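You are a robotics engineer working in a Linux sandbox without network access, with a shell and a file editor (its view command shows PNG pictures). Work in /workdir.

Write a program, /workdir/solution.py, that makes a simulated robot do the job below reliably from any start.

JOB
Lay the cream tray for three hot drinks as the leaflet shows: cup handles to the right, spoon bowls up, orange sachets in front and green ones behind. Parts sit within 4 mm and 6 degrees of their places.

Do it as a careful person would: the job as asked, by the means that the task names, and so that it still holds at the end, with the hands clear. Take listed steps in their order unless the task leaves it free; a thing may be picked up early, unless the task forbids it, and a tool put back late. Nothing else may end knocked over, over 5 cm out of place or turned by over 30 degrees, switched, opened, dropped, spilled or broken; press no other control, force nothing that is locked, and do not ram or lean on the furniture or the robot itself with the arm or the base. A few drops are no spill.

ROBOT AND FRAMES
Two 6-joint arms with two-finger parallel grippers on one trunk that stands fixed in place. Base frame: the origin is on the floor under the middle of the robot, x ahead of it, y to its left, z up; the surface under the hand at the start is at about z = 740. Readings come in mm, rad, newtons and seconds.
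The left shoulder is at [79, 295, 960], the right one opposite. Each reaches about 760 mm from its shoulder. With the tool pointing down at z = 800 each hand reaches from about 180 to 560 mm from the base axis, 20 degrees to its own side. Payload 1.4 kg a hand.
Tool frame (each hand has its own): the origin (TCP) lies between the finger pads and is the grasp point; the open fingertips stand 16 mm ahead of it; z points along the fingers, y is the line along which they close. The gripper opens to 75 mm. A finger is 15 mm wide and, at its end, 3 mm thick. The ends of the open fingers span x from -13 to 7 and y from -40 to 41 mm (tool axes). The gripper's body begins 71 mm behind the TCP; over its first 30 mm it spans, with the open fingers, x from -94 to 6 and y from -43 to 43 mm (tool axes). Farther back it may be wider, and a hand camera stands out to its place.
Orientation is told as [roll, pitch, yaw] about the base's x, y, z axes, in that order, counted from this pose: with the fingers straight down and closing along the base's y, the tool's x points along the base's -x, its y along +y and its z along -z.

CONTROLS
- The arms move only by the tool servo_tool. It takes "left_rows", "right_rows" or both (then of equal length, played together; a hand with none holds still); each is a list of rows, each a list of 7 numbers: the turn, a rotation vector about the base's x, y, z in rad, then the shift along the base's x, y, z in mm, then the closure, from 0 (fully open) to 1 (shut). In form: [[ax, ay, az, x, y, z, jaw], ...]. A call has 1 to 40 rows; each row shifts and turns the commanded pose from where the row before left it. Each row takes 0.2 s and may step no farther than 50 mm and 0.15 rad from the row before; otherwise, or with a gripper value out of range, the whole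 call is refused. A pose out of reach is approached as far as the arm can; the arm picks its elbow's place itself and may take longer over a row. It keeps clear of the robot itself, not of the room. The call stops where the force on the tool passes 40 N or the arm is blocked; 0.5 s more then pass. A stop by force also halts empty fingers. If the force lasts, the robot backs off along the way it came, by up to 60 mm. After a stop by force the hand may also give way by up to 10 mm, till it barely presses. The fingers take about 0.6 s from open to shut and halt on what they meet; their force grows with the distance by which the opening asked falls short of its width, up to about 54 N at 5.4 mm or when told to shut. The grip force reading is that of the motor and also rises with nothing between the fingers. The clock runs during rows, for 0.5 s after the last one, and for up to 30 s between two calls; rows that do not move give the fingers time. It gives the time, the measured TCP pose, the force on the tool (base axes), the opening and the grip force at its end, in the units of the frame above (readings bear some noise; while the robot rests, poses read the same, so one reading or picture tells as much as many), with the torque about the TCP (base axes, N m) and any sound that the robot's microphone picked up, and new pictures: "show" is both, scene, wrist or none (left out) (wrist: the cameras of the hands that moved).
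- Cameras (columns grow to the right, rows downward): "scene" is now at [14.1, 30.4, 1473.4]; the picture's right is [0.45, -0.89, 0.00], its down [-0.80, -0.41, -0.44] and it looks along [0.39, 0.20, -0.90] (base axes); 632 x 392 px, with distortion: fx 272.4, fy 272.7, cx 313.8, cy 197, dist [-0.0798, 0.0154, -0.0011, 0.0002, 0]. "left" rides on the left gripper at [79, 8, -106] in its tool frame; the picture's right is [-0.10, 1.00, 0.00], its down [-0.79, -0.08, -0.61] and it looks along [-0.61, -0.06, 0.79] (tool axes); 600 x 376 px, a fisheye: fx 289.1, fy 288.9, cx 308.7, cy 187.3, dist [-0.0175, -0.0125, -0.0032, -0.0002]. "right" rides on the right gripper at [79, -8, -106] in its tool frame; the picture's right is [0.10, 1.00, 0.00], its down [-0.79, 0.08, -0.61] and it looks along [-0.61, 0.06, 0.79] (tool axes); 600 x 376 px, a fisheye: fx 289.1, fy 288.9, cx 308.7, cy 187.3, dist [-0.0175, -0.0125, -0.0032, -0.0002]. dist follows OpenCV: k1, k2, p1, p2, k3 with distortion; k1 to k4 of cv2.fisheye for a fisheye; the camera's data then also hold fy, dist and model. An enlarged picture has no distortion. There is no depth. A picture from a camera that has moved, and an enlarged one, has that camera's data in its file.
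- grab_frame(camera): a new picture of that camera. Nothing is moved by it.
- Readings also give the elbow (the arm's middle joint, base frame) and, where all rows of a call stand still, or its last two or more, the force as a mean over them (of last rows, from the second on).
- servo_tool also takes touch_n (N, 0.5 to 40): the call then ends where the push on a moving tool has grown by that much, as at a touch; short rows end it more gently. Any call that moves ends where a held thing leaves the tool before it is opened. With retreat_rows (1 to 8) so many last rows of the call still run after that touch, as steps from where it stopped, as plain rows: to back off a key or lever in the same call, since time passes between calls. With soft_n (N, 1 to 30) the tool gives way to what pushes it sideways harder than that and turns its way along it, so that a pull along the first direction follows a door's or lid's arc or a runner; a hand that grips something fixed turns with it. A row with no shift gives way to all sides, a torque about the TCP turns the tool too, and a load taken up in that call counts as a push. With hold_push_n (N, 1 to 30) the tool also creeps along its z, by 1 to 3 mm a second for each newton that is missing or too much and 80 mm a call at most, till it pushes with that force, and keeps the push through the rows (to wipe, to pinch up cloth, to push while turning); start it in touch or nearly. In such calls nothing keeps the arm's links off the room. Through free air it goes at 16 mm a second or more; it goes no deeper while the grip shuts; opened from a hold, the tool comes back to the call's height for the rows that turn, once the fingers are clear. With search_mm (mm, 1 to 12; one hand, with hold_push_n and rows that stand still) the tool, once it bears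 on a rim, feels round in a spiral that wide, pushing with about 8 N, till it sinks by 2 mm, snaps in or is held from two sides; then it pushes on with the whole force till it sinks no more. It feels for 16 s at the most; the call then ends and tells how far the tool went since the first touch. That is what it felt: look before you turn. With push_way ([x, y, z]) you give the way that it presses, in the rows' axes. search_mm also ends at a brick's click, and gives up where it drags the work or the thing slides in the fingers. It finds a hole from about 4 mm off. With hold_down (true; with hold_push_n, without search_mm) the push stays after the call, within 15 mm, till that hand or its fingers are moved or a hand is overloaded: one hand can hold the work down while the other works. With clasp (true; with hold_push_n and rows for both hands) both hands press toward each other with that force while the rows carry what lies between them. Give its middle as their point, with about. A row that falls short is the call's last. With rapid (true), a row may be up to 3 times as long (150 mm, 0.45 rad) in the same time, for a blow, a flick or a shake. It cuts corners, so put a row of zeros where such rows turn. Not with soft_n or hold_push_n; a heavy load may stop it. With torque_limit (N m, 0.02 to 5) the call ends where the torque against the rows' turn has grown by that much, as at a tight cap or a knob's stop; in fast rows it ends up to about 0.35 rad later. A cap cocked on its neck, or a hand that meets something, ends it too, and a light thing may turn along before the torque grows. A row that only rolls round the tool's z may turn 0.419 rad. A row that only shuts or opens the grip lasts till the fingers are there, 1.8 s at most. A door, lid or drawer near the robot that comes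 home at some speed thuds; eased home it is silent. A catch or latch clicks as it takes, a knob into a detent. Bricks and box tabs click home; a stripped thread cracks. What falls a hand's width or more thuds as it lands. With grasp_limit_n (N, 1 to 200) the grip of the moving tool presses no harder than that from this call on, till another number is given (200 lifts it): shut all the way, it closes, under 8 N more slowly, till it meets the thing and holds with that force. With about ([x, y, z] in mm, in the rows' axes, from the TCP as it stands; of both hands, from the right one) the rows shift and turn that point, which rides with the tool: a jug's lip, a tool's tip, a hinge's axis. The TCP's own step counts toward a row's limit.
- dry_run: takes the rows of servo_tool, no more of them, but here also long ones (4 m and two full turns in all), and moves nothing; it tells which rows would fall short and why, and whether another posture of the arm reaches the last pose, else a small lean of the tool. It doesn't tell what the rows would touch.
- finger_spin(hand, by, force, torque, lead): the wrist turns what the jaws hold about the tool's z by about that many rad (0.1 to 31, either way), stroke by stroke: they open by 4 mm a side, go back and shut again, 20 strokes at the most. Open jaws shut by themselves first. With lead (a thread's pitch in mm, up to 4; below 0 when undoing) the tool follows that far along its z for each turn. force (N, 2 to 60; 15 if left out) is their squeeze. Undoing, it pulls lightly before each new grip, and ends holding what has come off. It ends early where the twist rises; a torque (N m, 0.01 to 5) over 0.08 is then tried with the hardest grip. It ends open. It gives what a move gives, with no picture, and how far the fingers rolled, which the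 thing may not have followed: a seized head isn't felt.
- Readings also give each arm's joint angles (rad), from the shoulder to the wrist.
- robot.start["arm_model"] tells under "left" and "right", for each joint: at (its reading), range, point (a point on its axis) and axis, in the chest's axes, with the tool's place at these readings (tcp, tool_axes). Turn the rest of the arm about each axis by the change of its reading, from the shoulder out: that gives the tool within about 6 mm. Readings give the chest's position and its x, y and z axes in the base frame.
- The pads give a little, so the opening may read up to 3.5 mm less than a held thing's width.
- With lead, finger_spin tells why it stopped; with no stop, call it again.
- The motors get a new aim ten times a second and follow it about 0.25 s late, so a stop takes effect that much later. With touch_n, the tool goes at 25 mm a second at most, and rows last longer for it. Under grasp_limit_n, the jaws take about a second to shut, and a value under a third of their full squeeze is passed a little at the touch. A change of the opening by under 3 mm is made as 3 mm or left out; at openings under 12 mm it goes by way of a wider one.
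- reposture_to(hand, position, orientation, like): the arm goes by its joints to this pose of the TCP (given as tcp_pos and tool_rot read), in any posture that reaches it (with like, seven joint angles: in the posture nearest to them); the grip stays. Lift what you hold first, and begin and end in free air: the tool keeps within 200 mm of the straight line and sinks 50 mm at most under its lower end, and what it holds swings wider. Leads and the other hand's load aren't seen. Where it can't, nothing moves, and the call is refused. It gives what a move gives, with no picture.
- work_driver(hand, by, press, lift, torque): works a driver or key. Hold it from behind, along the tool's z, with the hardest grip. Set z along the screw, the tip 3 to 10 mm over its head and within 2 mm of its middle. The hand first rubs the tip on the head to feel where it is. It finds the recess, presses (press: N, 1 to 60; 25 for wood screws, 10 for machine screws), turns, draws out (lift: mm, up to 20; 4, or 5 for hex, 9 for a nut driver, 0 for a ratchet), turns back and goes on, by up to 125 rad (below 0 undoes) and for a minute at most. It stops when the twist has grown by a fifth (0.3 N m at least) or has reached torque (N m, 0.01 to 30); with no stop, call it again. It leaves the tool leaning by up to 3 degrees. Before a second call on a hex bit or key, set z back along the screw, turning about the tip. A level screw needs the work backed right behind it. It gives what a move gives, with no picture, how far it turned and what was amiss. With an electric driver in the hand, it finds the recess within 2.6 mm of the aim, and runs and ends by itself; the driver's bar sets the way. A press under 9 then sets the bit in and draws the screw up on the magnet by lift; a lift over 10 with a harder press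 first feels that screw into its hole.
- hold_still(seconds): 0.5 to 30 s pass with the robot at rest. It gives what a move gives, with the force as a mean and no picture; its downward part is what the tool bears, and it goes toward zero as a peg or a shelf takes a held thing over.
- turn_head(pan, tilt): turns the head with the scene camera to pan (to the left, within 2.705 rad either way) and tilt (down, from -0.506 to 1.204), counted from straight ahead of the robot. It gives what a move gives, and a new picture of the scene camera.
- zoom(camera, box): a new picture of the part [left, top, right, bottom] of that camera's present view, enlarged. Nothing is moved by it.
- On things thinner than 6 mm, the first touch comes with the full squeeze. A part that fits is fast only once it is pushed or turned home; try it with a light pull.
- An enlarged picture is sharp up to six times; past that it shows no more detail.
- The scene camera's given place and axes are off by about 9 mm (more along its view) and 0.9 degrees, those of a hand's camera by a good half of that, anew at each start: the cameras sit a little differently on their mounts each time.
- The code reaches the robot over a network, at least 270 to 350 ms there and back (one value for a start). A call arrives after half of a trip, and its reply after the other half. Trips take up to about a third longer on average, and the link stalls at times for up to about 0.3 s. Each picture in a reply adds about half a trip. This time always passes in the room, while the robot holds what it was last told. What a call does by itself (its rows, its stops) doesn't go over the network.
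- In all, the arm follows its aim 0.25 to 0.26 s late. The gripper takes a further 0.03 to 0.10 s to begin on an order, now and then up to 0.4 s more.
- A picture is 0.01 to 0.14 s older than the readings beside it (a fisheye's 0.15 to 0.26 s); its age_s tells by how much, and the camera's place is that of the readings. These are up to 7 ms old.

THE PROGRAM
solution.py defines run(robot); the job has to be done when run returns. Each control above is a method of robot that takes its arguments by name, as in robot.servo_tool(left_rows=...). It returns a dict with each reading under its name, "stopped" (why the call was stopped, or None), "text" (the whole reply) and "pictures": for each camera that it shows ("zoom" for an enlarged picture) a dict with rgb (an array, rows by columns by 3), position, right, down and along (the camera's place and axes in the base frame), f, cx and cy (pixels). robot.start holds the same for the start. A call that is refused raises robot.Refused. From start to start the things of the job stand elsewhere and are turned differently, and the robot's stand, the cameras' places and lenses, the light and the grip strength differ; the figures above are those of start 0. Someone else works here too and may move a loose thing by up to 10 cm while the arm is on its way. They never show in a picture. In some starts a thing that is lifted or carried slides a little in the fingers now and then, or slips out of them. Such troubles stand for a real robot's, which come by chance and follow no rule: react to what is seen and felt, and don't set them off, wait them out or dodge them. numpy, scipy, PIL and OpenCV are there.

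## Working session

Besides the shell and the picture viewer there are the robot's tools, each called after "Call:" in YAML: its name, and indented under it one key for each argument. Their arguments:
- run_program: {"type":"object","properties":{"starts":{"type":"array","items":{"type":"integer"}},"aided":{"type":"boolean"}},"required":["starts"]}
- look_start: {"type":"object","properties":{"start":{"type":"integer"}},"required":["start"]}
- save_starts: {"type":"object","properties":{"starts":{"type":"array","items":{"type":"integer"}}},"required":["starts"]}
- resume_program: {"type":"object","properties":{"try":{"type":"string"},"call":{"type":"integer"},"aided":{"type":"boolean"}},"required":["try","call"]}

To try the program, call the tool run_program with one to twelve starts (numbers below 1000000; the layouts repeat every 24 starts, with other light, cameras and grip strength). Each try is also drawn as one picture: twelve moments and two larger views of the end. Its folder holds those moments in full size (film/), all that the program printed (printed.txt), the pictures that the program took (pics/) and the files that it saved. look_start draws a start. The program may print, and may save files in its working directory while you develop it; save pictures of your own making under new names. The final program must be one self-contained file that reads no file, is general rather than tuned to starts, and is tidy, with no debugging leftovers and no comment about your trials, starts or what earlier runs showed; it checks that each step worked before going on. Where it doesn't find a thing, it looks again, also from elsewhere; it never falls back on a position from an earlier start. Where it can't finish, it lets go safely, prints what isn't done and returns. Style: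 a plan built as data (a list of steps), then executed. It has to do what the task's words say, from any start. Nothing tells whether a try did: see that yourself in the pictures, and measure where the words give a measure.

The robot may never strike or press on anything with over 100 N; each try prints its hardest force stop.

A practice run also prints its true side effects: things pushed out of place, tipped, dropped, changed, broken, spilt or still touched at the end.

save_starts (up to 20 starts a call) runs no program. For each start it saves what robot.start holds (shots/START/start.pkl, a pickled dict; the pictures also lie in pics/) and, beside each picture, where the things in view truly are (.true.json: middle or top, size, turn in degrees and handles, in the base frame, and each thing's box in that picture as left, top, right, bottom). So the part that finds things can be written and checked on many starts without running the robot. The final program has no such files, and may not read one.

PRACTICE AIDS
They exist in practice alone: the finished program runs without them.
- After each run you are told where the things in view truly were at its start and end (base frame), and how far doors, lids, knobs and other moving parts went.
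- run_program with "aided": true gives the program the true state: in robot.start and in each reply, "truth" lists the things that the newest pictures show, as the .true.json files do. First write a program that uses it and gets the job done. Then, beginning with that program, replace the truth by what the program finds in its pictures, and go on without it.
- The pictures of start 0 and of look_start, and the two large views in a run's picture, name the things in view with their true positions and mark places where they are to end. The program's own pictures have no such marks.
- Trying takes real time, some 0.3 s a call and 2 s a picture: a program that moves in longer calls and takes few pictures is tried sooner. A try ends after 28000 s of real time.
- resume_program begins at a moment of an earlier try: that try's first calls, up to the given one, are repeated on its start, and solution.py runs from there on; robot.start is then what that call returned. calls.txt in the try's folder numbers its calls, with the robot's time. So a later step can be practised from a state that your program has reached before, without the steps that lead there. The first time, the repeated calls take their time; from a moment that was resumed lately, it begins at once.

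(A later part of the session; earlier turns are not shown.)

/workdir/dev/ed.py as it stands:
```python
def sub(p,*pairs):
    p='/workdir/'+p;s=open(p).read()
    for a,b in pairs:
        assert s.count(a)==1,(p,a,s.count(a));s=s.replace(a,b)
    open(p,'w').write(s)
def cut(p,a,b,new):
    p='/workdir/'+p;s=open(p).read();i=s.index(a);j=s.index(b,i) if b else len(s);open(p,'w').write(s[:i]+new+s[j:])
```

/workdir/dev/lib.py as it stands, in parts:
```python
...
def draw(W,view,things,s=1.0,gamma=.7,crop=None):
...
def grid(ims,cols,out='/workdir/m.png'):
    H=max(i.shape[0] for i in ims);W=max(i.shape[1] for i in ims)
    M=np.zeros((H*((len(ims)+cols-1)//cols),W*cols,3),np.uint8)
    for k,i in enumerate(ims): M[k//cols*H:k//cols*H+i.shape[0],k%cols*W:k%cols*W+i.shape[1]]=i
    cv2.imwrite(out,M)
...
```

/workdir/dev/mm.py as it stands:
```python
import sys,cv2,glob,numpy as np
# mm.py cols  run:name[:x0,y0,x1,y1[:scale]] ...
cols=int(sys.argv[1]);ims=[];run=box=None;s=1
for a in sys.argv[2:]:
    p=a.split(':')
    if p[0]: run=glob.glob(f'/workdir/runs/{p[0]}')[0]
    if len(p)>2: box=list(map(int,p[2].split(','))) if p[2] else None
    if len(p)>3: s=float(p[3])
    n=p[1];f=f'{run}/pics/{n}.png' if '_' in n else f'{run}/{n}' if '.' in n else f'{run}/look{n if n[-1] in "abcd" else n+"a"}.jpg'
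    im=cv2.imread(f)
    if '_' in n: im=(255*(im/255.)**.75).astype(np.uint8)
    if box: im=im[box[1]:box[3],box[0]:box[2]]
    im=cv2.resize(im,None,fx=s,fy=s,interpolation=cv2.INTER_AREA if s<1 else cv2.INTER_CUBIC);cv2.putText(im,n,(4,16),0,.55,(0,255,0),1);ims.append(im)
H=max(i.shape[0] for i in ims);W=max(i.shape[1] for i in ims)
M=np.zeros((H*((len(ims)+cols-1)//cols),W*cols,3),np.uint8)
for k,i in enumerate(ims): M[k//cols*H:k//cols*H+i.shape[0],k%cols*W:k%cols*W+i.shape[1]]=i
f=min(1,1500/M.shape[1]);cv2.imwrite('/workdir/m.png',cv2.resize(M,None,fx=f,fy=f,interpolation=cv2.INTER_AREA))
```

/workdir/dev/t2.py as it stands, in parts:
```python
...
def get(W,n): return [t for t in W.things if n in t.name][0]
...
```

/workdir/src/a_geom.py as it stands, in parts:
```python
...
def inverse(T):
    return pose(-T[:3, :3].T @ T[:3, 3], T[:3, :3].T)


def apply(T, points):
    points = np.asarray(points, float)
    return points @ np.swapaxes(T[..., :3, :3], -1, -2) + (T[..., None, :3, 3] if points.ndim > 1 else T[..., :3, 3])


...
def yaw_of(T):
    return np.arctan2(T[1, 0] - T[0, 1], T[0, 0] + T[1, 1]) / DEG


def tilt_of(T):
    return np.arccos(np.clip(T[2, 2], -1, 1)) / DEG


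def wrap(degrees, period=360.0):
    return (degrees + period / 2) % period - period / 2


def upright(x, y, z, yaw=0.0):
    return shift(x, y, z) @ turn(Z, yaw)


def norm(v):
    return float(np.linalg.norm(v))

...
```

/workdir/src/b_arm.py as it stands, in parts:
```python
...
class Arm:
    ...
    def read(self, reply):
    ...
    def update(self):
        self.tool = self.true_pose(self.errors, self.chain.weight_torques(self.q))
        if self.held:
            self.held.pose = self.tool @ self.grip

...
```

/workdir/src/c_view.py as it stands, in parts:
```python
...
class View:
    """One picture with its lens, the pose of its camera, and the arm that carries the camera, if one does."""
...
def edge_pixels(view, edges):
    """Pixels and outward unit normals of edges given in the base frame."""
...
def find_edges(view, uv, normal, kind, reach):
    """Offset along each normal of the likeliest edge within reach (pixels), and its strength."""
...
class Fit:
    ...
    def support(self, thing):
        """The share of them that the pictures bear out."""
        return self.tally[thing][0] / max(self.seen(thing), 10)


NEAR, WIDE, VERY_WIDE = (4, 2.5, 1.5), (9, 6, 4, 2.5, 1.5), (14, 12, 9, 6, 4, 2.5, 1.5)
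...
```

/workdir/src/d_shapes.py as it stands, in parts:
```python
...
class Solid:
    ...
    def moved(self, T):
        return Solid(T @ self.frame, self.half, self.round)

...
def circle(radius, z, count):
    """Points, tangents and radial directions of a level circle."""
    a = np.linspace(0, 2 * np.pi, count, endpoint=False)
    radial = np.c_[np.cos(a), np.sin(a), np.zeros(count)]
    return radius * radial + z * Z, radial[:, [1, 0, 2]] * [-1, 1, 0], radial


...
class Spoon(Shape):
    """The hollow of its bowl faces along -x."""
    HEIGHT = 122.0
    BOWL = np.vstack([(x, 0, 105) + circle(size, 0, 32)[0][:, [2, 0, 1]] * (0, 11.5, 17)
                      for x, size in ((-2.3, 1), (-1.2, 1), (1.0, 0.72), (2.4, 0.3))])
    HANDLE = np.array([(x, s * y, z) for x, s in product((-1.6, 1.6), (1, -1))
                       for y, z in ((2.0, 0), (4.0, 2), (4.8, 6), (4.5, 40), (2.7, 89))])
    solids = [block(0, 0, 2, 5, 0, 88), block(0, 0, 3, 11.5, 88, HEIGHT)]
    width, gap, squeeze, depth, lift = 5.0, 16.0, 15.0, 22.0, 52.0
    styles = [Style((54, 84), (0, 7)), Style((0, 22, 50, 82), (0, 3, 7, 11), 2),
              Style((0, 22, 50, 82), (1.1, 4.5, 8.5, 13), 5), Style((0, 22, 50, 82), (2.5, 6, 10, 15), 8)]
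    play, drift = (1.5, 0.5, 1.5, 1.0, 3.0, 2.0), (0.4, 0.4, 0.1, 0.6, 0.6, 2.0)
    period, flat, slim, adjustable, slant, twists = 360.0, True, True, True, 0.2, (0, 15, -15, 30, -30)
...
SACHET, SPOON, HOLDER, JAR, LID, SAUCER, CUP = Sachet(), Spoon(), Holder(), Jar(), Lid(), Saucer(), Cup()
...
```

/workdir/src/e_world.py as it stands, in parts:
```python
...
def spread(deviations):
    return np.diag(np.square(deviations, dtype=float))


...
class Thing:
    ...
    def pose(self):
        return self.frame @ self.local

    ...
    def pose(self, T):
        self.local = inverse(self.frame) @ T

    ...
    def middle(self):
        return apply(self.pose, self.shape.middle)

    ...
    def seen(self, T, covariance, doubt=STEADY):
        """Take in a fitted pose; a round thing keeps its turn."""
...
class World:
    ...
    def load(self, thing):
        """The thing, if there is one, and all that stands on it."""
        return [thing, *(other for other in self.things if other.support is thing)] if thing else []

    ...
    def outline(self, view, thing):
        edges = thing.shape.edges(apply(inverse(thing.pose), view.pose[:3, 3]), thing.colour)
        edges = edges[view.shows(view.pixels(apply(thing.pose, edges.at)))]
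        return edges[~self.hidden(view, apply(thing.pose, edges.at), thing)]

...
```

```bash
cd /workdir; cat dev/smoke.py; cat dev/r_a.py; cat dev/t2.py dev/t4.py dev/lib.py dev/build.sh dev/all.sh
```

```text
exec(open('/workdir/dev/t4.py').read())
import traceback
def kin(J):
    F=J.world.robot;F.cmd={a.name:a.reading.copy() for a in J.arms};F.state=dict(F.start);F.hold=5;F.calls=0;F.rows=0;F.worst=[9,0]
    def servo_tool(left_rows=None,right_rows=None,**k):
        F.calls+=1
        for a,rows in zip(J.arms,(left_rows,right_rows)):
            if not rows: continue
            assert len(rows)<=40;F.rows+=len(rows)
            for r in rows:
                assert norm(r[3:6])<=50 and norm(r[:3])<=.15 and 0<=r[6]<=1,r
                F.cmd[a.name]=nudged(F.cmd[a.name],[*r[3:6],*np.array(r[:3])/DEG])
                q=a.chain.joints(F.cmd[a.name])
                F.worst=[min(F.worst[0],q[2]),max(F.worst[1],q[3])]
                if norm(difference(a.chain.tool(q),F.cmd[a.name]))>.5 or (q<RANGES[:,0]-.01).any() or (q>RANGES[:,1]+.01).any(): print('OUT OF REACH',a.name,q)
            T=F.cmd[a.name];n=a.name;F.state[n+'_tcp_pos']=T[:3,3];F.state[n+'_tool_rot']=Rotation.from_matrix((T@DOWN)[:3,:3]).as_euler('xyz')
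            F.state[n+'_joint angles']=np.insert(q,2,0);F.state[n+'_grip_width']=(F.hold if 'grasp_limit_n' in k else F.state[n+'_grip_width']) if r[6]==1 else 75*(1-r[6])
        return dict(F.state,stopped=None)
    F.servo_tool=servo_tool;J.world.look=lambda *a,**k:[];J.world.zoom=lambda *a:Counter();J.world.hand_view=lambda *a:1;take=J.hands.take
    def take2(arm,thing,*a): F.hold=thing.shape.width;return take(arm,thing,*a)
    J.hands.take=take2;J.review=lambda *a,**k:None;J.survey=lambda:None;J.world.measure=lambda *a:None
    for a in J.arms: a.swing([PARKED[a.name]])
if __name__=='__main__':
  for s in map(int,sys.argv[1:]):
    J=job(s%24)
    if s>=24:
        rng=np.random.default_rng(s)
        for a in J.arms:
            e=a.errors;e[OFFSET]=rng.normal(size=6)*[.4,.25,.4,2.2,1.6,1.9]
            if s//24<3: e[3]=(-4.5,4.5)[s//24-1]
            e[6:9]=(a.chain.tool(a.q)-a.chain.tool(a.q+DEG*e[OFFSET]))[:3,3]+rng.normal(size=3)*[2,2,1];e[10]=-.35;a.update()
    kin(J);t0=time.time();out=[]
    def note(*a):
        if os.environ.get('V'): print(*a)
        if a[0]=='placed' and os.environ.get('P'):
            h=get(J.world,'holder');L=J.world.load(h)
            if len(L)==4 and not hasattr(J,'pert') and all(J.is_done(st) for st in J.plan if st.aim is ROUGH):
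                J.pert=1;h.pose=h.pose@turn(Z,7*(-1)**s)
                for t in L[1:]: t.pose=t.pose@turn(Y,4*(-1)**(s//2))@turn(Z,3)
        if a[0]=='route' and a[5]=='A': out.append(f'A{a[1][0]}{a[2]:.0f}{a[3][0]}');return
        if a[0]=='collect' and len(J.world.load(a[1]))==4 and not hasattr(J,'seen1'): J.seen1=1;out.append(str([v.tag for v in a[2][1:]]))
        if a[0]=='  released' and a[1]<4: out.append('rel')
        if a[0].startswith('TROUBLE'): out.append(f'<{a[1]!r} @{[f.name for f in traceback.extract_tb(a[1].__traceback__)]}>')
        if a[0]=='route' and (a[2]>(20 if a[5] or not a[4] else 9) or not a[4] and a[1]=='spoon'): out.append(f'{a[1][0]}{a[1].split()[-1][:3]}{a[2]:.0f}{a[3][0]}{"" if a[4] else ">"}{"H"*a[5]}')
    if os.environ.get('W'): J.plan=[st for st in J.plan if any(w in st.name for w in os.environ['W'].split(','))]
    try: J.work()
    except Trouble as e: out.append(f'STOP {e}')
    print(s,s%24,J.world.tray.pose[:2,3].round().astype(int),J.world.robot.calls,np.array(J.world.robot.worst),*out,flush=True)

real_run = run
def run(robot):
    global make_plan
    DEV["log"] = open("log.txt", "w", buffering=1)
    if "ONLY" in globals():
        full = make_plan(); make_plan = lambda: [s for s in full if any(w in s.name for w in ONLY)]
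    try:
        real_run(Spy(robot))
    except Exception:
        traceback.print_exc(file=DEV["log"]); print("CRASH", traceback.format_exc()[-400:])
    print("; ".join(DEV["out"]), "calls", DEV["calls"], "clock", DEV["clock"])
exec(open('/workdir/dev/lib.py').read())
def world(s):
    F=FakeScene(s);W=World(F,[Arm(F,'left'),Arm(F,'right')]);things,cam=pickle.load(open(f'/workdir/dev/cache/w{s}.pkl','rb'))
    W.scene=View(F.L['scene'],cam);SH={type(x).__name__:x for x in (TRAY,BOX,FULL_BOX,STAND,LEAFLET,SACHET,SPOON,HOLDER,JAR,LID,SAUCER,CUP)}
    for n,sh,c,T in things: t=Thing(n,SH[sh],c);t.put(T,(.8,.8,.5,.5,.5,1));W.things.append(t)
    W.tray=W.things[0];W.balance(W.scene);tr=F.truth[0];W.TT=W.tray.pose@inverse(upright(*tr['centre'][:2],749,tr['yaw']+90))
    if os.environ.get('TRUE'):
        M=inverse(W.TT)
        for t in W.things: t.pose=M@t.pose
    for t in W.things:
        if t.shape.flat: t.put(t.pose,(.8,.8,.2,.5,.5,1),get(W,'box' if t.shape is SACHET else 'stand'))
    return W
def load(path,s=0):
    D=pickle.load(open(glob.glob(f'/workdir/runs/{path}')[0],'rb'));F=FakeScene(s);W=World(F,[Arm(F,'left'),Arm(F,'right')]);W.scene=View(F.L['scene'],D['scene'])
    SH={type(x).__name__:x for x in (TRAY,BOX,FULL_BOX,STAND,LEAFLET,SACHET,SPOON,HOLDER,JAR,LID,SAUCER,CUP,FULL_HOLDER)}
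    W.things=[Thing(n,SH[sh],c,T,C) for n,sh,c,T,C in D['things']];W.tray=W.things[0]
    for t,k in sorted(zip(W.things,D.get('supports',[])),key=lambda e:e[1] or 0):
        if k is not None: T=t.pose;t.support=W.things[k];t.pose=T
    W.whites={None:D['whites'][None]}
    for a,(e,C,q) in zip(W.arms,D['arms']): a.errors,a.covariance,a.q=e,C,q;a.reading=a.chain.tool(q);a.update()
    return W
def get(W,n): return [t for t in W.things if n in t.name][0]
def true_pose(W,n,sh):
    x=[x for x in W.robot.truth if n in x['name']][0];return W.TT@upright(*x['centre'],x['yaw']+(90 if sh is HOLDER else 0))@shift(*-sh.middle-(12*X if sh is CUP else 0))
if __name__=='__main__':
    ims=[]
    W=world(4);t=get(W,'box');v=W.close_up(t);ims.append(draw(W,v,[t],1.4,crop=(t.middle,250)));ims.append(draw(W,v,[x for x in W.things if 'sachet' in x.name],1.4,crop=(t.middle,250)))
    t=get(W,'stand');v=W.close_up(t);ims.append(draw(W,v,[t]+[x for x in W.things if 'spoon' in x.name],1.5,crop=(t.middle+[0,0,30],250)))
    W=world(11);t=get(W,'red saucer');t.pose=true_pose(W,'red saucer',SAUCER);v=W.close_up(t);ims.append(draw(W,v,[t],1.7,crop=(t.middle,250)))
    t=get(W,'holder');t.pose=true_pose(W,'holder',HOLDER);v=W.close_up(t);ims.append(draw(W,v,[t],2,crop=(t.middle,250)))
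    W=world(17);t=get(W,'holder');v=W.close_up(t);ims.append(draw(W,v,[t],2,crop=(t.middle,250)))
    grid(ims,3)
exec(open('/workdir/dev/t2.py').read().split("if __na"+"me__")[0])
class Refused(Exception): pass
def job(s,W=None):
    W=W or world(s);W.robot.Refused=Refused;J=Job(W.robot,make_plan());J.world,J.arms,J.hands=W,W.arms,Hands(W);return J
import pickle,glob,os,sys,time
os.environ.setdefault('OMP_NUM_THREADS','1');os.environ.setdefault('OPENBLAS_NUM_THREADS','1')
for f in sorted(glob.glob('/workdir/src/*.py')): exec(compile(open(f).read(),f,'exec'))
exec(open('/workdir/dev/fake.py').read())
np.set_printoptions(precision=2,suppress=True,linewidth=170)
def draw(W,view,things,s=1.0,gamma=.7,crop=None):
    im=cv2.resize((255*(view.rgb[...,::-1]/255)**gamma).astype(np.uint8),None,fx=s,fy=s,interpolation=cv2.INTER_CUBIC)
    for t in things:
        e=W.outline(view,t)
        if len(e)==0: continue
        uv,n=edge_pixels(view,e.moved(t.pose));gap,st=find_edges(view,uv,n,e.kind,1.5)
        for u,g,k in zip(uv,gap,st): cv2.circle(im,tuple(np.round(((u+.5)*s-.5)*16).astype(int)),16,(255,0,255) if abs(g)<1 and k>.02 else (0,255,255),-1,cv2.LINE_AA,4)
    if crop is not None:
        c=(view.pixels(crop[0])*s).astype(int);r=crop[1];im=np.pad(im,((r,r),(r,r),(0,0)));c=np.clip(c,0,[im.shape[1]-2*r,im.shape[0]-2*r]);im=im[c[1]:c[1]+2*r,c[0]:c[0]+2*r]
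    return im
def grid(ims,cols,out='/workdir/m.png'):
    H=max(i.shape[0] for i in ims);W=max(i.shape[1] for i in ims)
    M=np.zeros((H*((len(ims)+cols-1)//cols),W*cols,3),np.uint8)
    for k,i in enumerate(ims): M[k//cols*H:k//cols*H+i.shape[0],k%cols*W:k%cols*W+i.shape[1]]=i
    cv2.imwrite(out,M)
import json
def pic(path):
    d=json.load(open(path[:-4]+'.json'));d['rgb']=cv2.imread(path)[...,::-1];return d
#!/bin/bash
# build.sh runfile 'python prelude'
cd /workdir; (cat src/*.py dev/tail.py; echo "$2"; cat dev/$1) > solution.py; python3 -m py_compile solution.py && python3 -m pyflakes solution.py 2>/dev/null | grep -v redefinition | head
#!/bin/bash
# all.sh script first
cd /workdir; f=${2:-0}; (TRUE=1 python3 dev/$1 $(seq $f $((f+11))) > /tmp/a.txt 2>&1 &  TRUE=1 python3 dev/$1 $(seq $((f+12)) $((f+23))) > /tmp/b.txt 2>&1; wait); cat /tmp/a.txt /tmp/b.txt | cut -c1-260
```

```bash
cd /workdir; cat > dev/l0.py <<'E'
exec(open('/workdir/dev/t4.py').read())
def last_overviews(run,call):
    fs=sorted(glob.glob(f'/workdir/runs/{run}/pics/*_zoom.png'),key=lambda f:int(os.path.basename(f).split('_')[0]))
    return fs
if __name__=='__main__':
    for r in ('033_start143','034_start128','034_start150','032_start103','031_start104'):
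        fs=last_overviews(r,0);print(r,len(fs),[os.path.basename(f) for f in fs[-4:]],os.listdir(f'/workdir/runs/{r}/film')[:14])
E
python3 dev/l0.py; cat runs/034_start128/pics/$(ls runs/034_start128/pics | grep zoom.json | tail -1)
```

```text
033_start143 72 ['447_zoom.png', '448_zoom.png', '449_zoom.png', '450_zoom.png'] ['04_139s.png', '07_312s.png', '06_250s.png', '03_94s.png', '09_622s.png', '08_443s.png', '01_34s.png', '00_0s.png', '10_692s.png', '05_173s.png', '11_791s.png', '02_60s.png']
034_start128 92 ['496_zoom.png', '497_zoom.png', '498_zoom.png', '499_zoom.png'] ['02_70s.png', '09_643s.png', '10_759s.png', '08_546s.png', '03_93s.png', '01_35s.png', '00_0s.png', '07_394s.png', '04_137s.png', '11_854s.png', '05_200s.png', '06_285s.png']
034_start150 105 ['527_zoom.png', '528_zoom.png', '529_zoom.png', '530_zoom.png'] ['06_281s.png', '02_72s.png', '03_95s.png', '11_912s.png', '07_402s.png', '05_202s.png', '09_667s.png', '00_0s.png', '04_138s.png', '10_789s.png', '08_570s.png', '01_33s.png']
032_start103 84 ['439_zoom.png', '440_zoom.png', '441_zoom.png', '442_zoom.png'] ['05_163s.png', '07_291s.png', '11_729s.png', '08_404s.png', '00_0s.png', '10_666s.png', '03_86s.png', '01_21s.png', '06_228s.png', '02_58s.png', '04_130s.png', '09_503s.png']
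031_start104 185 ['1231_zoom.png', '1232_zoom.png', '1233_zoom.png', '1234_zoom.png'] ['03_186s.png', '10_1709s.png', '11_2090s.png', '09_1309s.png', '01_54s.png', '05_445s.png', '06_689s.png', '02_111s.png', '00_0s.png', '04_291s.png', '08_1064s.png', '07_863s.png']
{"position": [27.1, 22.6, 1481.9], "right": [0.296, -0.9552, 0.0], "down": [-0.8042, -0.2492, -0.5396], "along": [0.5154, 0.1597, -0.8419], "f": 344.4, "cx": 188.4, "cy": 135.1, "age_s": 0.044}
```

```bash
cd /workdir; python3 dev/mm.py 3 033_start143:449_zoom 034_start128:498_zoom 034_start150:529_zoom 032_start103:441_zoom 031_start104:1234_zoom 031_start104:1233_zoom
```

```text
(no output)
```

View /workdir/m.png

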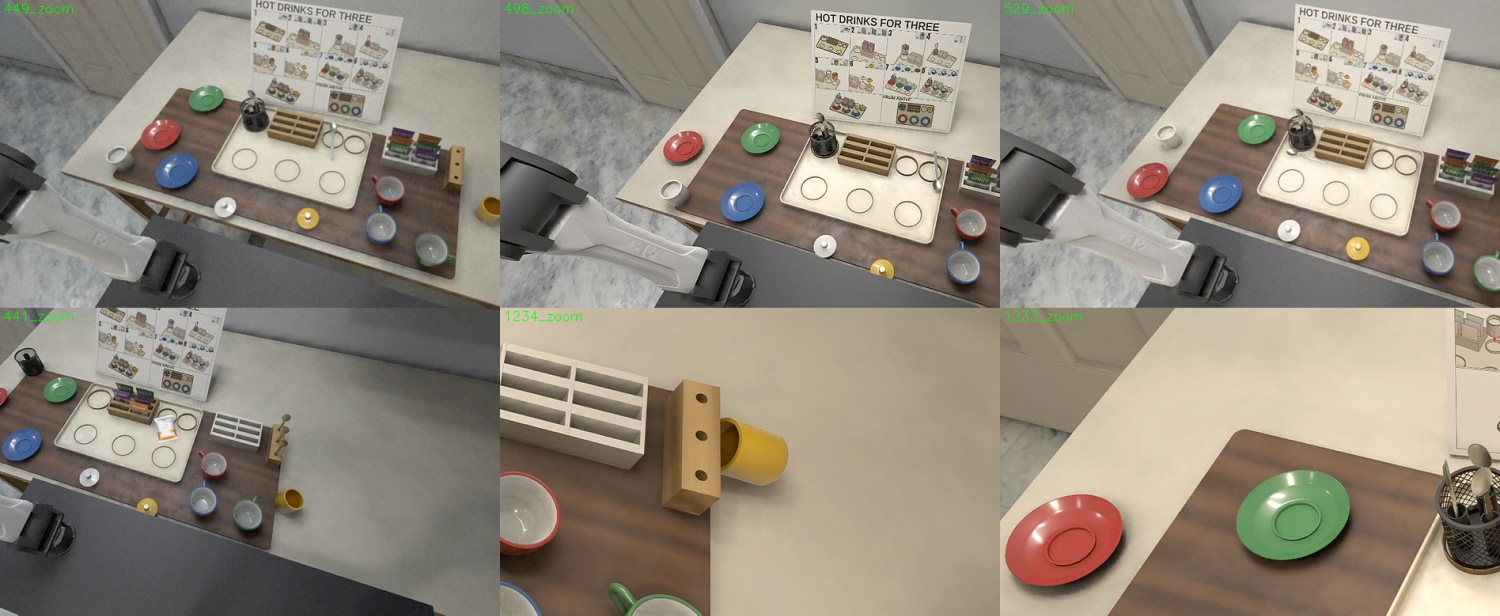

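```bash
cd /workdir; cat > dev/v0.py <<'E'
exec(open('/workdir/dev/t4.py').read())
def sample(path):
    run,n=path.split('runs/')[1].split('/');s=int(run.split('start')[1]);W=load(f'{run}/c{n[1:]}',s%24);D=pickle.load(open(path,'rb'));views=[]
    for d in D['views']:
        v=View.__new__(View);v.__dict__.update(d);v.rgb=d['rgb'].astype(np.float32);v.gradients={};v.arm={'left':W.arms[0],'right':W.arms[1],None:None}[d['arm']];views.append(v)
    T=D['truth'];tr=[x for x in T if 'tray' in x['name']][0];M=W.tray.pose@inverse(upright(*tr['centre'][:2],749,tr['yaw']+90))
    h=get(W,'holder');L=W.load(h);tru=[]
    for t in L:
        c=[x for x in T if t.name in x['name']]
        x=min(c,key=lambda x:norm(apply(M,x['centre'])-t.middle)) if c else None
        tru.append(None if x is None or norm(apply(M,x['centre'])-t.middle)>14 else (apply(M,x['centre']),x['yaw']+90+yaw_of(M),x['tilt']))
    return W,views,L,tru
ALL=sorted(glob.glob('/workdir/runs/034_start*/v*.pkl'))
if __name__=='__main__':
    print(len(ALL),Counter(p.split('/')[-2] for p in ALL))
    ims=[]
    for p in (ALL[20],ALL[-6]):
        W,views,L,tru=sample(p);print(p,[getattr(v,'tag',0) for v in views],[v.rgb.shape for v in views],tru)
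        for v in views[:4]: ims.append(draw(W,v,L,.8 if v.arm else 1.9,crop=(L[0].middle+35*Z,185)))
    grid(ims,4)
E
python3 dev/v0.py
```

```text
59 Counter({'034_start109': 33, '034_start145': 8, '034_start139': 6, '034_start136': 5, '034_start150': 4, '034_start128': 3})
/workdir/runs/034_start109/v21.pkl [0, (12, 90, 0), (12, 90, 15), (12, -90, 15), (12, -90, 0), (22, 60, 10)] [(389, 632, 3), (600, 600, 3), (600, 600, 3), (600, 600, 3), (600, 600, 3), (600, 600, 3)] [(array([543.07, 271.6 , 789.  ]), np.float64(1.0606377653824588), 0), (array([559.07, 272.61, 818.  ]), np.float64(0.06063776538245871), 6), (array([534.09, 254.59, 818.  ]), np.float64(240.06063776538247), 0), (array([535.05, 289.59, 818.  ]), np.float64(117.06063776538245), 3)]
/workdir/runs/034_start145/v07.pkl [0, (12, 90, 0), (12, 90, 15), (12, -90, 15), (12, -90, 0), (22, 60, 10)] [(389, 632, 3), (600, 600, 3), (600, 600, 3), (600, 600, 3), (600, 600, 3), (600, 600, 3)] [(array([524.8 , 341.93, 789.  ]), np.float64(118.18423225935794), 0), (array([543.8 , 340.99, 818.  ]), np.float64(-0.8157677406420595), 0), (array([516.74, 359.91, 818.  ]), np.float64(116.18423225935794), 2), (array([514.85, 324.9 , 818.  ]), np.float64(239.18423225935794), 0)]
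```

View /workdir/m.png

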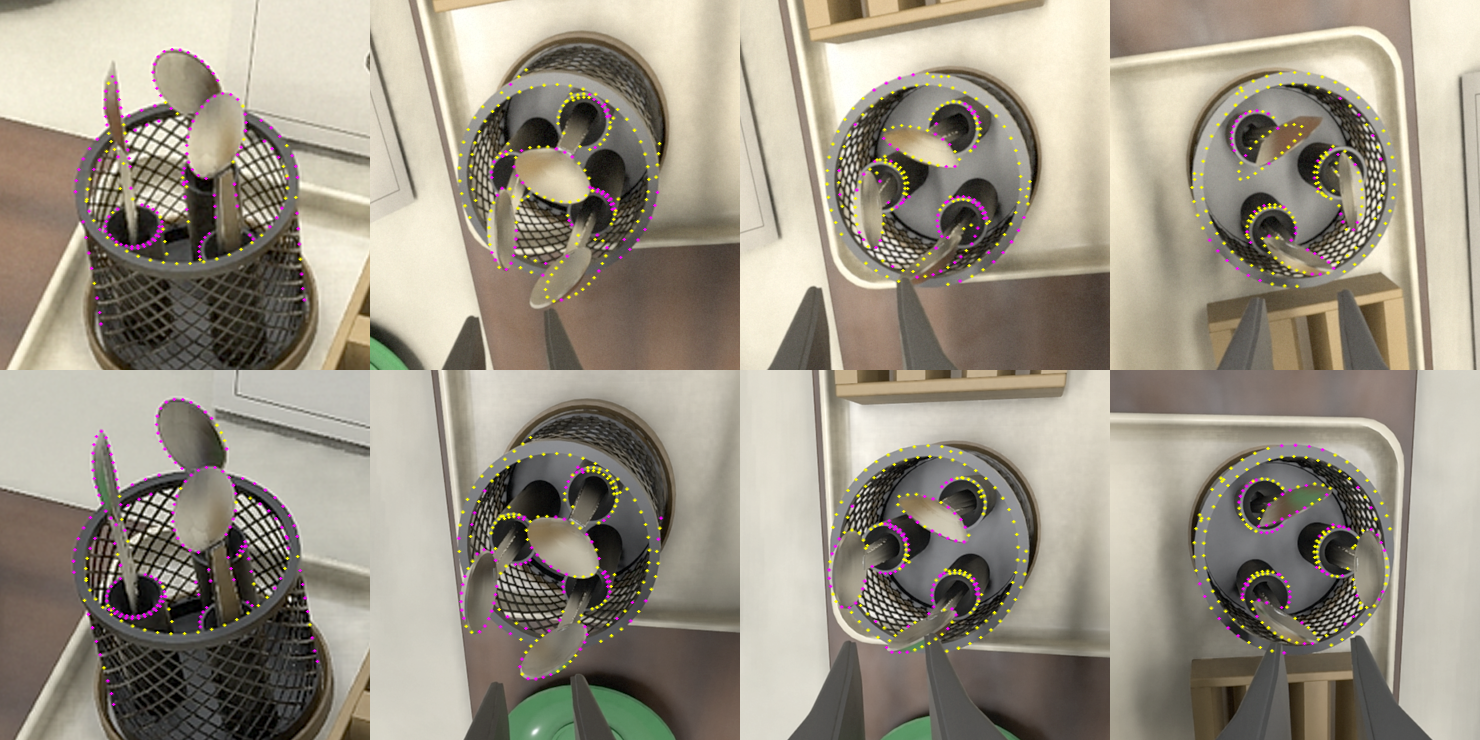

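```bash
cd /workdir; cat > dev/v1.py <<'E'
exec(open('/workdir/dev/v0.py').read().split("if __na"+"me__")[0])
def shrink(v,k):
    if not v.arm or k==1: return v
    w=View.__new__(View);w.__dict__.update(v.__dict__);n=int(600*k);k=n/600;w.rgb=cv2.resize(v.rgb,(n,n),interpolation=cv2.INTER_AREA);w.width=w.height=n;w.focal=v.focal*k;w.centre=(v.centre+.5)*k-.5;w.gradients={};return w
def measure(W,thing,views,O):
    out=[]
    for each in W.load(thing):
        before,attempts=(each.local,each.covariance),[]
        st=O.get('st',(1.5,1.5,.3,2,2,4)) if each.shape is SPOON else (2,2,.3,.5,.5,6)
        for wobble in [np.eye(4),*each.shape.wobbles]:
            each.local,each.covariance=before[0]@wobble,spread(st)
            fit=W.fit(views,[each],O.get('r',WIDE))
            attempts.append((fit.support(each)-2.5*bool(attempts)/max(fit.seen(each),1),fit,each.pose))
        _,fit,T=max(attempts,key=lambda a:a[0])
        each.local,each.covariance=before
        if each is thing:
            P=[t.pose for t in W.load(thing)[1:]];each.seen(T,fit.covariance[6:,6:])
            if O.get('cam'):
                for v in views[1:]: W.fit([v],[],NEAR,[thing],spread((.7,.7,.7,.1,.1,.1)))
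        else: each.seen(T,fit.covariance[6:,6:])
        out.append((fit.support(each),fit.seen(each)))
    return out
N=np.array([[91.3,148.7],[62.8,132.2],[62.8,165.2]])
def evaluate(O,paths,fn=measure,verbose=False):
    E=[]
    for p in paths:
        W,views,L,tru=sample(p);tags=[getattr(v,'tag',0) for v in views]
        vs=[views[0]]*O.get('head',1)+[shrink(views[tags.index(t)],O.get('k',1)) for t in O['tags'] if t in tags]
        S=fn(W,L[0],vs,O) if not O.get('none') else [(0,0)]*4
        for t,x,s in zip(L,tru,S):
            if x is None: continue
            k=3 if t is L[0] else np.linalg.norm(N-apply(inverse(W.tray.pose),t.middle)[:2],axis=1).argmin()
            E.append((k,*(t.middle-x[0])[:2],wrap(yaw_of(t.pose)-x[1]+(0 if k==3 else 90)-(0 if k==3 else 90),120 if k==3 else 360),tilt_of(t.pose)-x[2],*s))
            if verbose and (abs(E[-1][3])>3 or norm(E[-1][1:3])>2): print(p[-20:],np.array(E[-1]))
    E=np.array(E);print(O)
    for k in range(4): e=E[E[:,0]==k][:,1:];print('  ','BRLH'[k],len(e),e.mean(0).round(1),e.std(0)[:4].round(1),np.abs(e[:,:4]).max(0).round(1),e[:,4].min().round(2))
P=[p for i,p in enumerate(ALL) if '109' not in p or i%3==0]
A,B,C,D=(12,90,15),(12,-90,15),(12,90,0),(22,60,10)
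if __name__=='__main__':
    for O in eval(sys.argv[1]): t0=time.time();evaluate(O,P,verbose=len(sys.argv)>2);print(time.time()-t0)
E
(python3 dev/v1.py "[dict(tags=[],none=1),dict(tags=[A,B],k=.6),dict(tags=[A,B],k=.6,cam=1)]" > /tmp/a.txt & python3 dev/v1.py "[dict(tags=[A,B],k=1),dict(tags=[A],k=.6)]" > /tmp/b.txt; wait); cat /tmp/a.txt /tmp/b.txt
```

```text
{'tags': [], 'none': 1}
   B 37 [-0.7 -0.1 -1.2 -0.4  0.   0. ] [0.7 0.6 2.9 0.8] [2.6 1.5 7.9 2. ] 0.0
   R 30 [0.5 0.2 1.2 0.  0.  0. ] [0.7 0.4 2.5 0.5] [ 1.8  0.9 12.1  1. ] 0.0
   L 18 [-0.3 -0.7  0.2  0.2  0.   0. ] [0.9 0.6 1.4 0.8] [2.5 1.9 3.1 2.7] 0.0
   H 37 [0.1 0.  0.4 0.  0.  0. ] [0.7 0.5 0.9 0. ] [1.7 1.1 2.1 0. ] 0.0
0.8396255970001221
{'tags': [(12, 90, 15), (12, -90, 15)], 'k': 0.6}
   B 37 [-0.3 -0.2 -1.6 -0.5  0.9 63.7] [0.6 0.4 1.9 0.7] [1.6 1.2 4.9 1.9] 0.69
   R 30 [ 0.6  0.1  0.9  0.1  0.9 70.4] [0.6 0.4 1.4 0.5] [1.7 0.8 5.4 1.2] 0.71
   L 18 [ 0.4 -0.6  0.5  0.1  0.9 67.7] [0.8 0.5 0.8 0.6] [1.6 1.5 2.1 1.3] 0.79
   H 37 [  0.7  -0.1   0.1   0.    0.6 460.1] [0.6 0.4 0.5 0. ] [1.9 1.2 0.9 0. ] 0.53
56.361809492111206
{'tags': [(12, 90, 15), (12, -90, 15)], 'k': 0.6, 'cam': 1}
   B 37 [-0.3 -0.2 -1.9 -0.4  0.9 63.5] [0.6 0.5 2.  0.7] [1.6 1.3 5.7 1.9] 0.8
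   R 30 [ 0.5  0.1  0.9  0.1  0.9 70.5] [0.6 0.4 1.2 0.5] [1.5 1.  4.4 1.3] 0.76
   L 18 [ 0.5 -0.4  0.   0.3  0.9 67.9] [0.8 0.5 1.  0.6] [1.6 1.3 2.2 1.4] 0.78
   H 37 [  0.7  -0.1   0.1   0.    0.6 460.1] [0.6 0.4 0.5 0. ] [1.9 1.2 0.9 0. ] 0.53
62.27205228805542
{'tags': [(12, 90, 15), (12, -90, 15)], 'k': 1}
   B 37 [-0.3 -0.2 -1.4 -0.5  0.8 63.7] [0.5 0.5 1.6 0.7] [1.7 1.2 4.2 2. ] 0.61
   R 30 [ 0.6  0.1  0.3  0.1  0.8 70.5] [0.6 0.4 0.9 0.5] [1.7 1.  2.  1.3] 0.65
   L 18 [ 0.5 -0.5  0.1  0.   0.8 67.8] [0.8 0.6 0.8 0.6] [1.6 1.4 1.6 1.2] 0.69
   H 37 [  0.7  -0.   -0.    0.    0.6 460.2] [0.6 0.4 0.5 0. ] [1.9 1.2 1.5 0. ] 0.47
56.66709280014038
{'tags': [(12, 90, 15)], 'k': 0.6}
   B 37 [-0.4 -0.1 -2.  -0.4  0.9 43.4] [0.6 0.5 2.  0.8] [1.8 1.1 5.8 2. ] 0.75
   R 30 [ 0.5  0.2  1.1  0.1  0.9 50.7] [0.6 0.4 2.  0.5] [1.5 1.  8.4 1.1] 0.65
   L 18 [ 0.3 -0.4 -0.3  0.1  0.9 46.9] [0.9 0.5 0.9 0.7] [1.8 1.1 2.5 1.6] 0.82
   H 37 [  0.4   0.1  -0.    0.    0.7 303.5] [0.6 0.4 0.5 0. ] [1.8 1.  1.3 0. ] 0.61
39.31756544113159
```

```bash
cd /workdir; cat > dev/v2.py <<'E'
exec(open('/workdir/dev/v1.py').read().split("if __na"+"me__")[0])
ims=[]
for p in (ALL[20],ALL[-6],ALL[-12]):
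    W,views,L,tru=sample(p);vs=[views[0],views[2],views[3]];measure(W,L[0],vs,{})
    t=max(L[1:],key=lambda t:t.middle[0]);l=max(L[1:],key=lambda t:t.middle[1])
    ims+=[draw(W,v,[t],1.9 if v.arm else 4.5,crop=(apply(t.pose,[0,0,100]),150)) for v in vs]+[draw(W,views[0],[l],4.5,crop=(apply(l.pose,[0,0,95]),150)),draw(W,views[0],[],4.5,crop=(apply(l.pose,[0,0,95]),150))]
    print(yaw_of(t.pose),tru[L.index(t)])
grid(ims,5)
E
python3 dev/v2.py
```

```text
0.18437319460687696 (array([559.07, 272.61, 818.  ]), np.float64(0.06063776538245871), 6)
-2.4788046231286245 (array([543.8 , 340.99, 818.  ]), np.float64(-0.8157677406420595), 0)
-1.632465527139447 (array([542.79, 340.05, 818.  ]), np.float64(-0.7910082849697262), 4)
```

View /workdir/m.png

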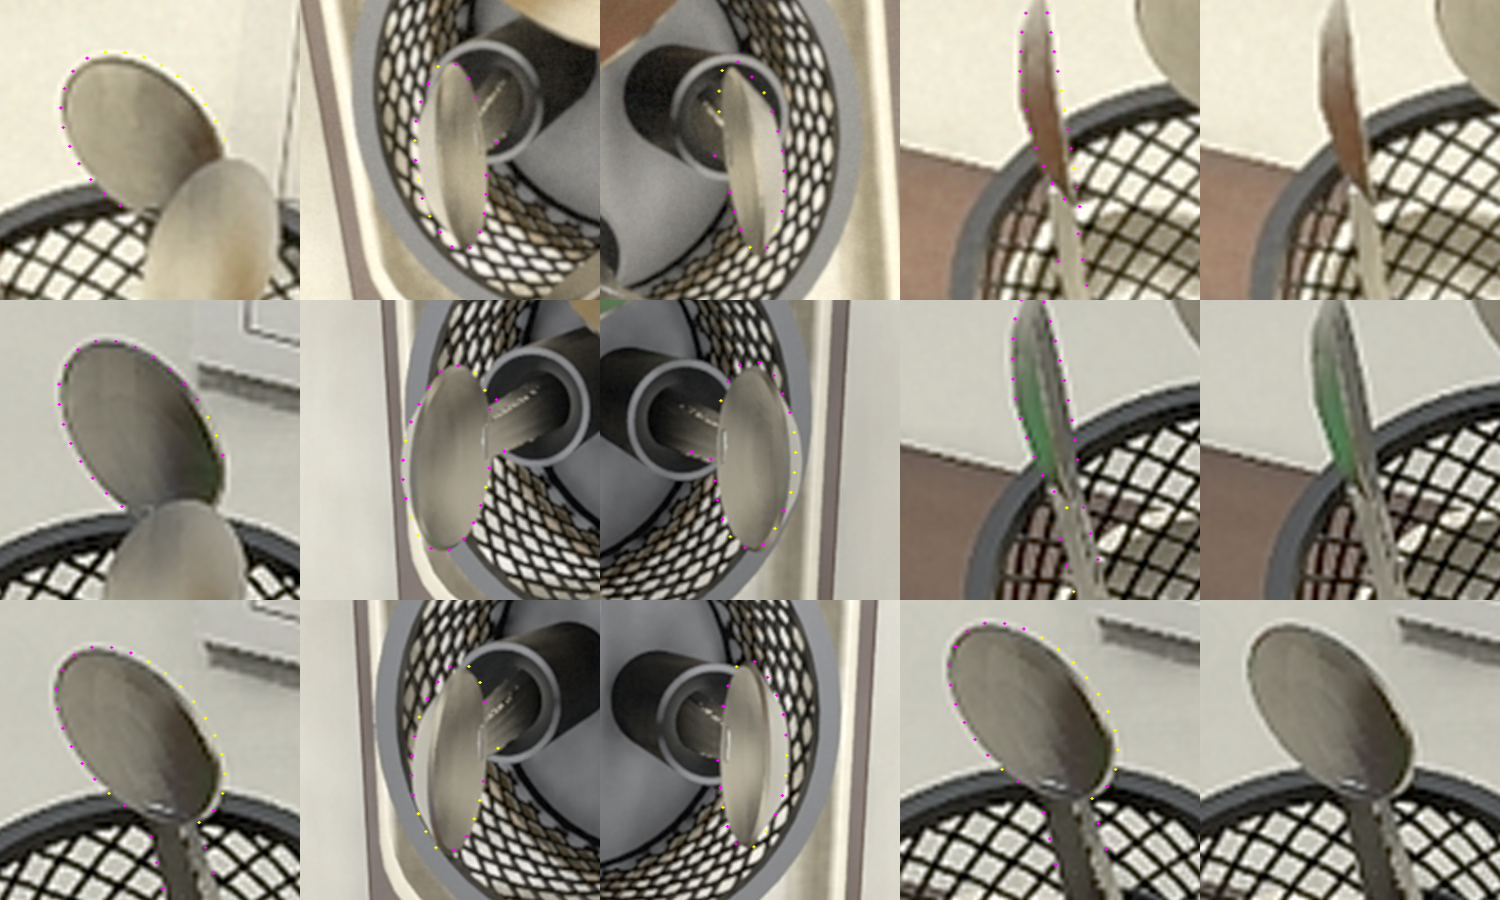

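```bash
cd /workdir; cat > dev/v3.py <<'E'
exec(open('/workdir/dev/v1.py').read().split("if __na"+"me__")[0])
def model(x0,d,a,b,z0,lip,neck,th):
    SPOON.BOWL=np.vstack([(x,0,z0)+circle(size,0,32)[0][:,[2,0,1]]*(0,a,b) for x,size in [(x0-lip,1)]+[(x0+d*np.sin(t),np.cos(t)) for t in np.radians([0,25,50,72])]])
    SPOON.HANDLE=np.array([(x,s*y,z) for x,s in product((-th,th),(1,-1)) for y,z in ((2.0,0),(4.0,2),(4.8,6),(4.5,40),(neck,89))])
S=[]
for p in P[::1]:
    W,views,L,tru=sample(p);tags=[getattr(v,'tag',0) for v in views];vs=[views[0]]+[shrink(views[tags.index(t)],.8) for t in (A,B,C) if t in tags]
    if len(L)<3 and len(S)%2: pass
    measure(W,L[0],vs,dict(cam=1));S.append((W,vs,L,tru,[t.pose for t in L]))
S=S[::2]+S[1::6]
def cost(par,show=False):
    model(*par);c=[];E=[]
    for W,vs,L,tru,poses in S:
        for t,x,T in list(zip(L,tru,poses))[1:]:
            t.pose=T;t.covariance=spread((1.5,1.5,.2,2,2,4));W.fit(vs,[t],(3,2))
            for v in vs:
                e=W.outline(v,t)
                if len(e): uv,n=edge_pixels(v,e.moved(t.pose));g,st=find_edges(v,uv,n,e.kind,2.5);c+=list(np.where(st>.02,np.minimum(g*g,2.25),2.25))
            if x is not None and tru[0] is not None:
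                k=np.linalg.norm(N-apply(inverse(W.tray.pose),t.middle)[:2],axis=1).argmin()
                E.append((k,*(t.pose[:3,:3].T@(t.middle-x[0]-(L[0].middle-tru[0][0])*[1,1,0]))[:2],wrap(yaw_of(t.pose)-x[1]),tilt_of(t.pose)-x[2]))
    E=np.array(E)
    if show:
        for k in range(3): e=E[E[:,0]==k][:,1:];print('  ','BRL'[k],len(e),e.mean(0).round(1),e.std(0).round(1))
    return np.mean(c)
par=np.array([-1.2,3.8,11.5,17,105,1.1,2.7,1.6]);c0=cost(par,1);print(par,c0,flush=True)
for rnd,h in enumerate((.4,.25,.2)):
    for i in range(len(par)):
        d=h*np.eye(len(par))[i];a,b=cost(par-d),cost(par+d);k=np.clip((a-b)/2/max(a+b-2*c0,1e-3),-1.5,1.5);new=par+k*d;c=cost(new)
        if c<c0: par,c0=new,c
    print(par,cost(par,1),flush=True)
E
time python3 dev/v3.py
```

```text
   B 25 [-0.9 -0.1 -1.8 -0.2] [0.4 0.4 2.4 0.5]
   R 20 [-0.1 -0.3  0.6  0.2] [0.4 0.4 0.9 0.4]
   L 12 [-0.2  0.4  0.8  0.3] [0.3 0.5 0.9 0.6]
[ -1.2   3.8  11.5  17.  105.    1.1   2.7   1.6] 0.746987429159942
   B 25 [-0.9 -0.1 -1.4 -0.3] [0.4 0.4 2.1 0.5]
   R 20 [-0.1 -0.3  0.6  0.1] [0.4 0.4 0.6 0.4]
   L 12 [-0.2  0.5  0.4  0.3] [0.3 0.5 0.7 0.6]
[ -1.2    3.67  11.17  17.   105.     1.1    2.8    1.6 ] 0.7164996935533041
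   B 25 [-0.9 -0.1 -1.4 -0.3] [0.4 0.4 2.1 0.5]
   R 20 [-0.1 -0.3  0.6  0.1] [0.4 0.4 0.6 0.4]
   L 12 [-0.2  0.5  0.4  0.3] [0.3 0.5 0.7 0.6]
[ -1.2    3.67  11.17  17.   105.     1.1    2.8    1.6 ] 0.7191439177618814
   B 25 [-0.9 -0.1 -1.4 -0.3] [0.4 0.4 2.1 0.5]
   R 20 [-0.1 -0.3  0.6  0.1] [0.4 0.4 0.6 0.4]
   L 12 [-0.2  0.5  0.4  0.3] [0.3 0.5 0.7 0.6]
[ -1.2    3.67  11.17  17.   105.     1.1    2.8    1.6 ] 0.7166495559243032
real	5m39.243s
user	5m33.689s
sys	0m2.605s
```

```bash
cd /workdir; cat > dev/e.py <<'E'
from ed import *
sub('src/d_shapes.py',("""    BOWL = np.vstack([(x, 0, 105) + circle(size, 0, 32)[0][:, [2, 0, 1]] * (0, 11.5, 17)
                      for x, size in ((-2.3, 1), (-1.2, 1), (1.0, 0.72), (2.4, 0.3))])""",
"""    BOWL = np.vstack([(x, 0, 105) + circle(size, 0, 32)[0][:, [2, 0, 1]] * (0, 11.2, 17)
                      for x, size in ((-2.2, 1), (-1.2, 1), (0.35, 0.9), (1.6, 0.64), (2.3, 0.3))])"""))
E
cd dev; python3 e.py; cd ..; (python3 dev/v1.py "[dict(tags=[A,B],k=1,head=0),dict(tags=[A,B],k=.8,r=(9,6,4,2.5,2.5,1.5))]" > /tmp/a.txt & python3 dev/v1.py "[dict(tags=[A,B],k=1,st=(1.5,1.5,.3,2,2,8)),dict(tags=[A,B,C],k=1,cam=1)]" v > /tmp/b.txt; wait); cat /tmp/a.txt /tmp/b.txt
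```

```text
{'tags': [(12, 90, 15), (12, -90, 15)], 'k': 1, 'head': 0}
   B 37 [-1.  -0.3 -0.7  0.2  0.8 40.4] [2.1 0.5 2.1 2.2] [7.2 1.5 6.9 6.9] 0.61
   R 30 [ 0.7  0.1  0.4  0.2  0.7 40.6] [0.9 0.9 0.9 0.8] [2.8 3.8 3.1 3.7] 0.5
   L 18 [ 0.4 -0.6 -0.4 -0.1  0.7 39.8] [0.9 0.7 0.5 0.6] [1.5 2.  1.3 1.4] 0.57
   H 37 [  0.8  -0.1   0.1   0.    0.5 315.1] [0.6 0.4 0.7 0. ] [2.4 1.2 2.3 0. ] 0.38
42.23414635658264
{'tags': [(12, 90, 15), (12, -90, 15)], 'k': 0.8, 'r': (9, 6, 4, 2.5, 2.5, 1.5)}
   B 37 [-0.4 -0.1 -1.3 -0.4  0.8 62.9] [0.6 0.5 1.7 0.8] [1.8 1.2 4.7 2.2] 0.66
   R 30 [ 0.6  0.1  0.5  0.1  0.8 71.9] [0.6 0.4 1.3 0.5] [1.7 0.9 5.6 1.4] 0.68
   L 18 [ 0.5 -0.5 -0.1  0.1  0.8 67.3] [0.8 0.6 0.8 0.6] [1.5 1.4 1.6 1.6] 0.67
   H 37 [  0.7  -0.1   0.1   0.    0.6 459.8] [0.6 0.4 0.4 0. ] [1.9 1.1 0.8 0. ] 0.5
68.57828998565674
034_start109/v01.pkl [ 0.    0.82 -1.01  3.71 -0.66  0.76 72.  ]
034_start109/v07.pkl [ 0.   -0.46 -0.16 -3.13  0.57  0.86 64.  ]
034_start109/v28.pkl [ 2.   -0.43 -2.41 -0.74  2.57  0.81 62.  ]
034_start128/v02.pkl [ 0.   -0.09 -0.14 -3.02 -0.16  0.84 63.  ]
034_start136/v01.pkl [ 0.    0.02 -0.11 -3.21 -0.86  0.86 72.  ]
034_start136/v05.pkl [ 0.   -0.02 -0.52 -4.3   0.13  0.77 64.  ]
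034_start145/v04.pkl [ 0.   -0.52 -0.25 -3.23  0.28  0.84 62.  ]
034_start150/v01.pkl [ 0.   -0.23 -0.75 -3.2   0.52  0.79 72.  ]
{'tags': [(12, 90, 15), (12, -90, 15)], 'k': 1, 'st': (1.5, 1.5, 0.3, 2, 2, 8)}
   B 37 [-0.3 -0.1 -1.2 -0.4  0.8 62.9] [0.6 0.4 1.6 0.8] [1.9 1.2 4.3 2.1] 0.66
   R 30 [ 0.6  0.1  0.3  0.1  0.8 71.7] [0.6 0.4 0.9 0.4] [1.7 0.8 1.9 1. ] 0.66
   L 18 [ 0.3 -0.6 -0.6  0.2  0.8 66.9] [0.8 0.7 0.8 0.8] [1.6 2.4 2.4 2.6] 0.66
   H 37 [  0.7  -0.   -0.    0.    0.6 460.2] [0.6 0.4 0.5 0. ] [1.9 1.2 1.5 0. ] 0.47
62.728705644607544
034_start128/v01.pkl [  0.     0.01  -0.63  -3.4    0.03   0.79 100.  ]
034_start128/v02.pkl [ 0.    0.35 -0.31 -4.24  0.05  0.85 89.  ]
034_start128/v03.pkl [ 0.   -0.02 -0.24 -3.82 -0.05  0.81 88.  ]
034_start136/v01.pkl [ 0.    0.   -0.12 -3.41 -0.68  0.79 97.  ]
034_start145/v03.pkl [ 0.   -0.47  0.48 -3.22 -0.28  0.8  87.  ]
034_start145/v05.pkl [ 0.   -0.01 -0.25 -5.08 -1.26  0.87 91.  ]
034_start145/v06.pkl [ 0.   -0.59  0.16 -3.11 -1.19  0.78 93.  ]
{'tags': [(12, 90, 15), (12, -90, 15), (12, 90, 0)], 'k': 1, 'cam': 1}
   B 37 [-0.3 -0.2 -1.2 -0.3  0.8 85.7] [0.6 0.5 1.6 0.6] [1.8 1.1 5.1 1.7] 0.71
   R 30 [ 0.5  0.1  0.5  0.1  0.8 95.8] [0.6 0.5 0.8 0.4] [1.5 1.1 1.8 1.1] 0.7
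   L 18 [ 0.4 -0.4  0.1  0.1  0.8 92.1] [0.8 0.5 0.5 0.5] [1.6 1.2 1.2 0.9] 0.68
   H 37 [  0.6  -0.   -0.    0.    0.5 613.6] [0.6 0.4 0.6 0. ] [1.9 1.2 1.6 0. ] 0.45
78.30342197418213
```

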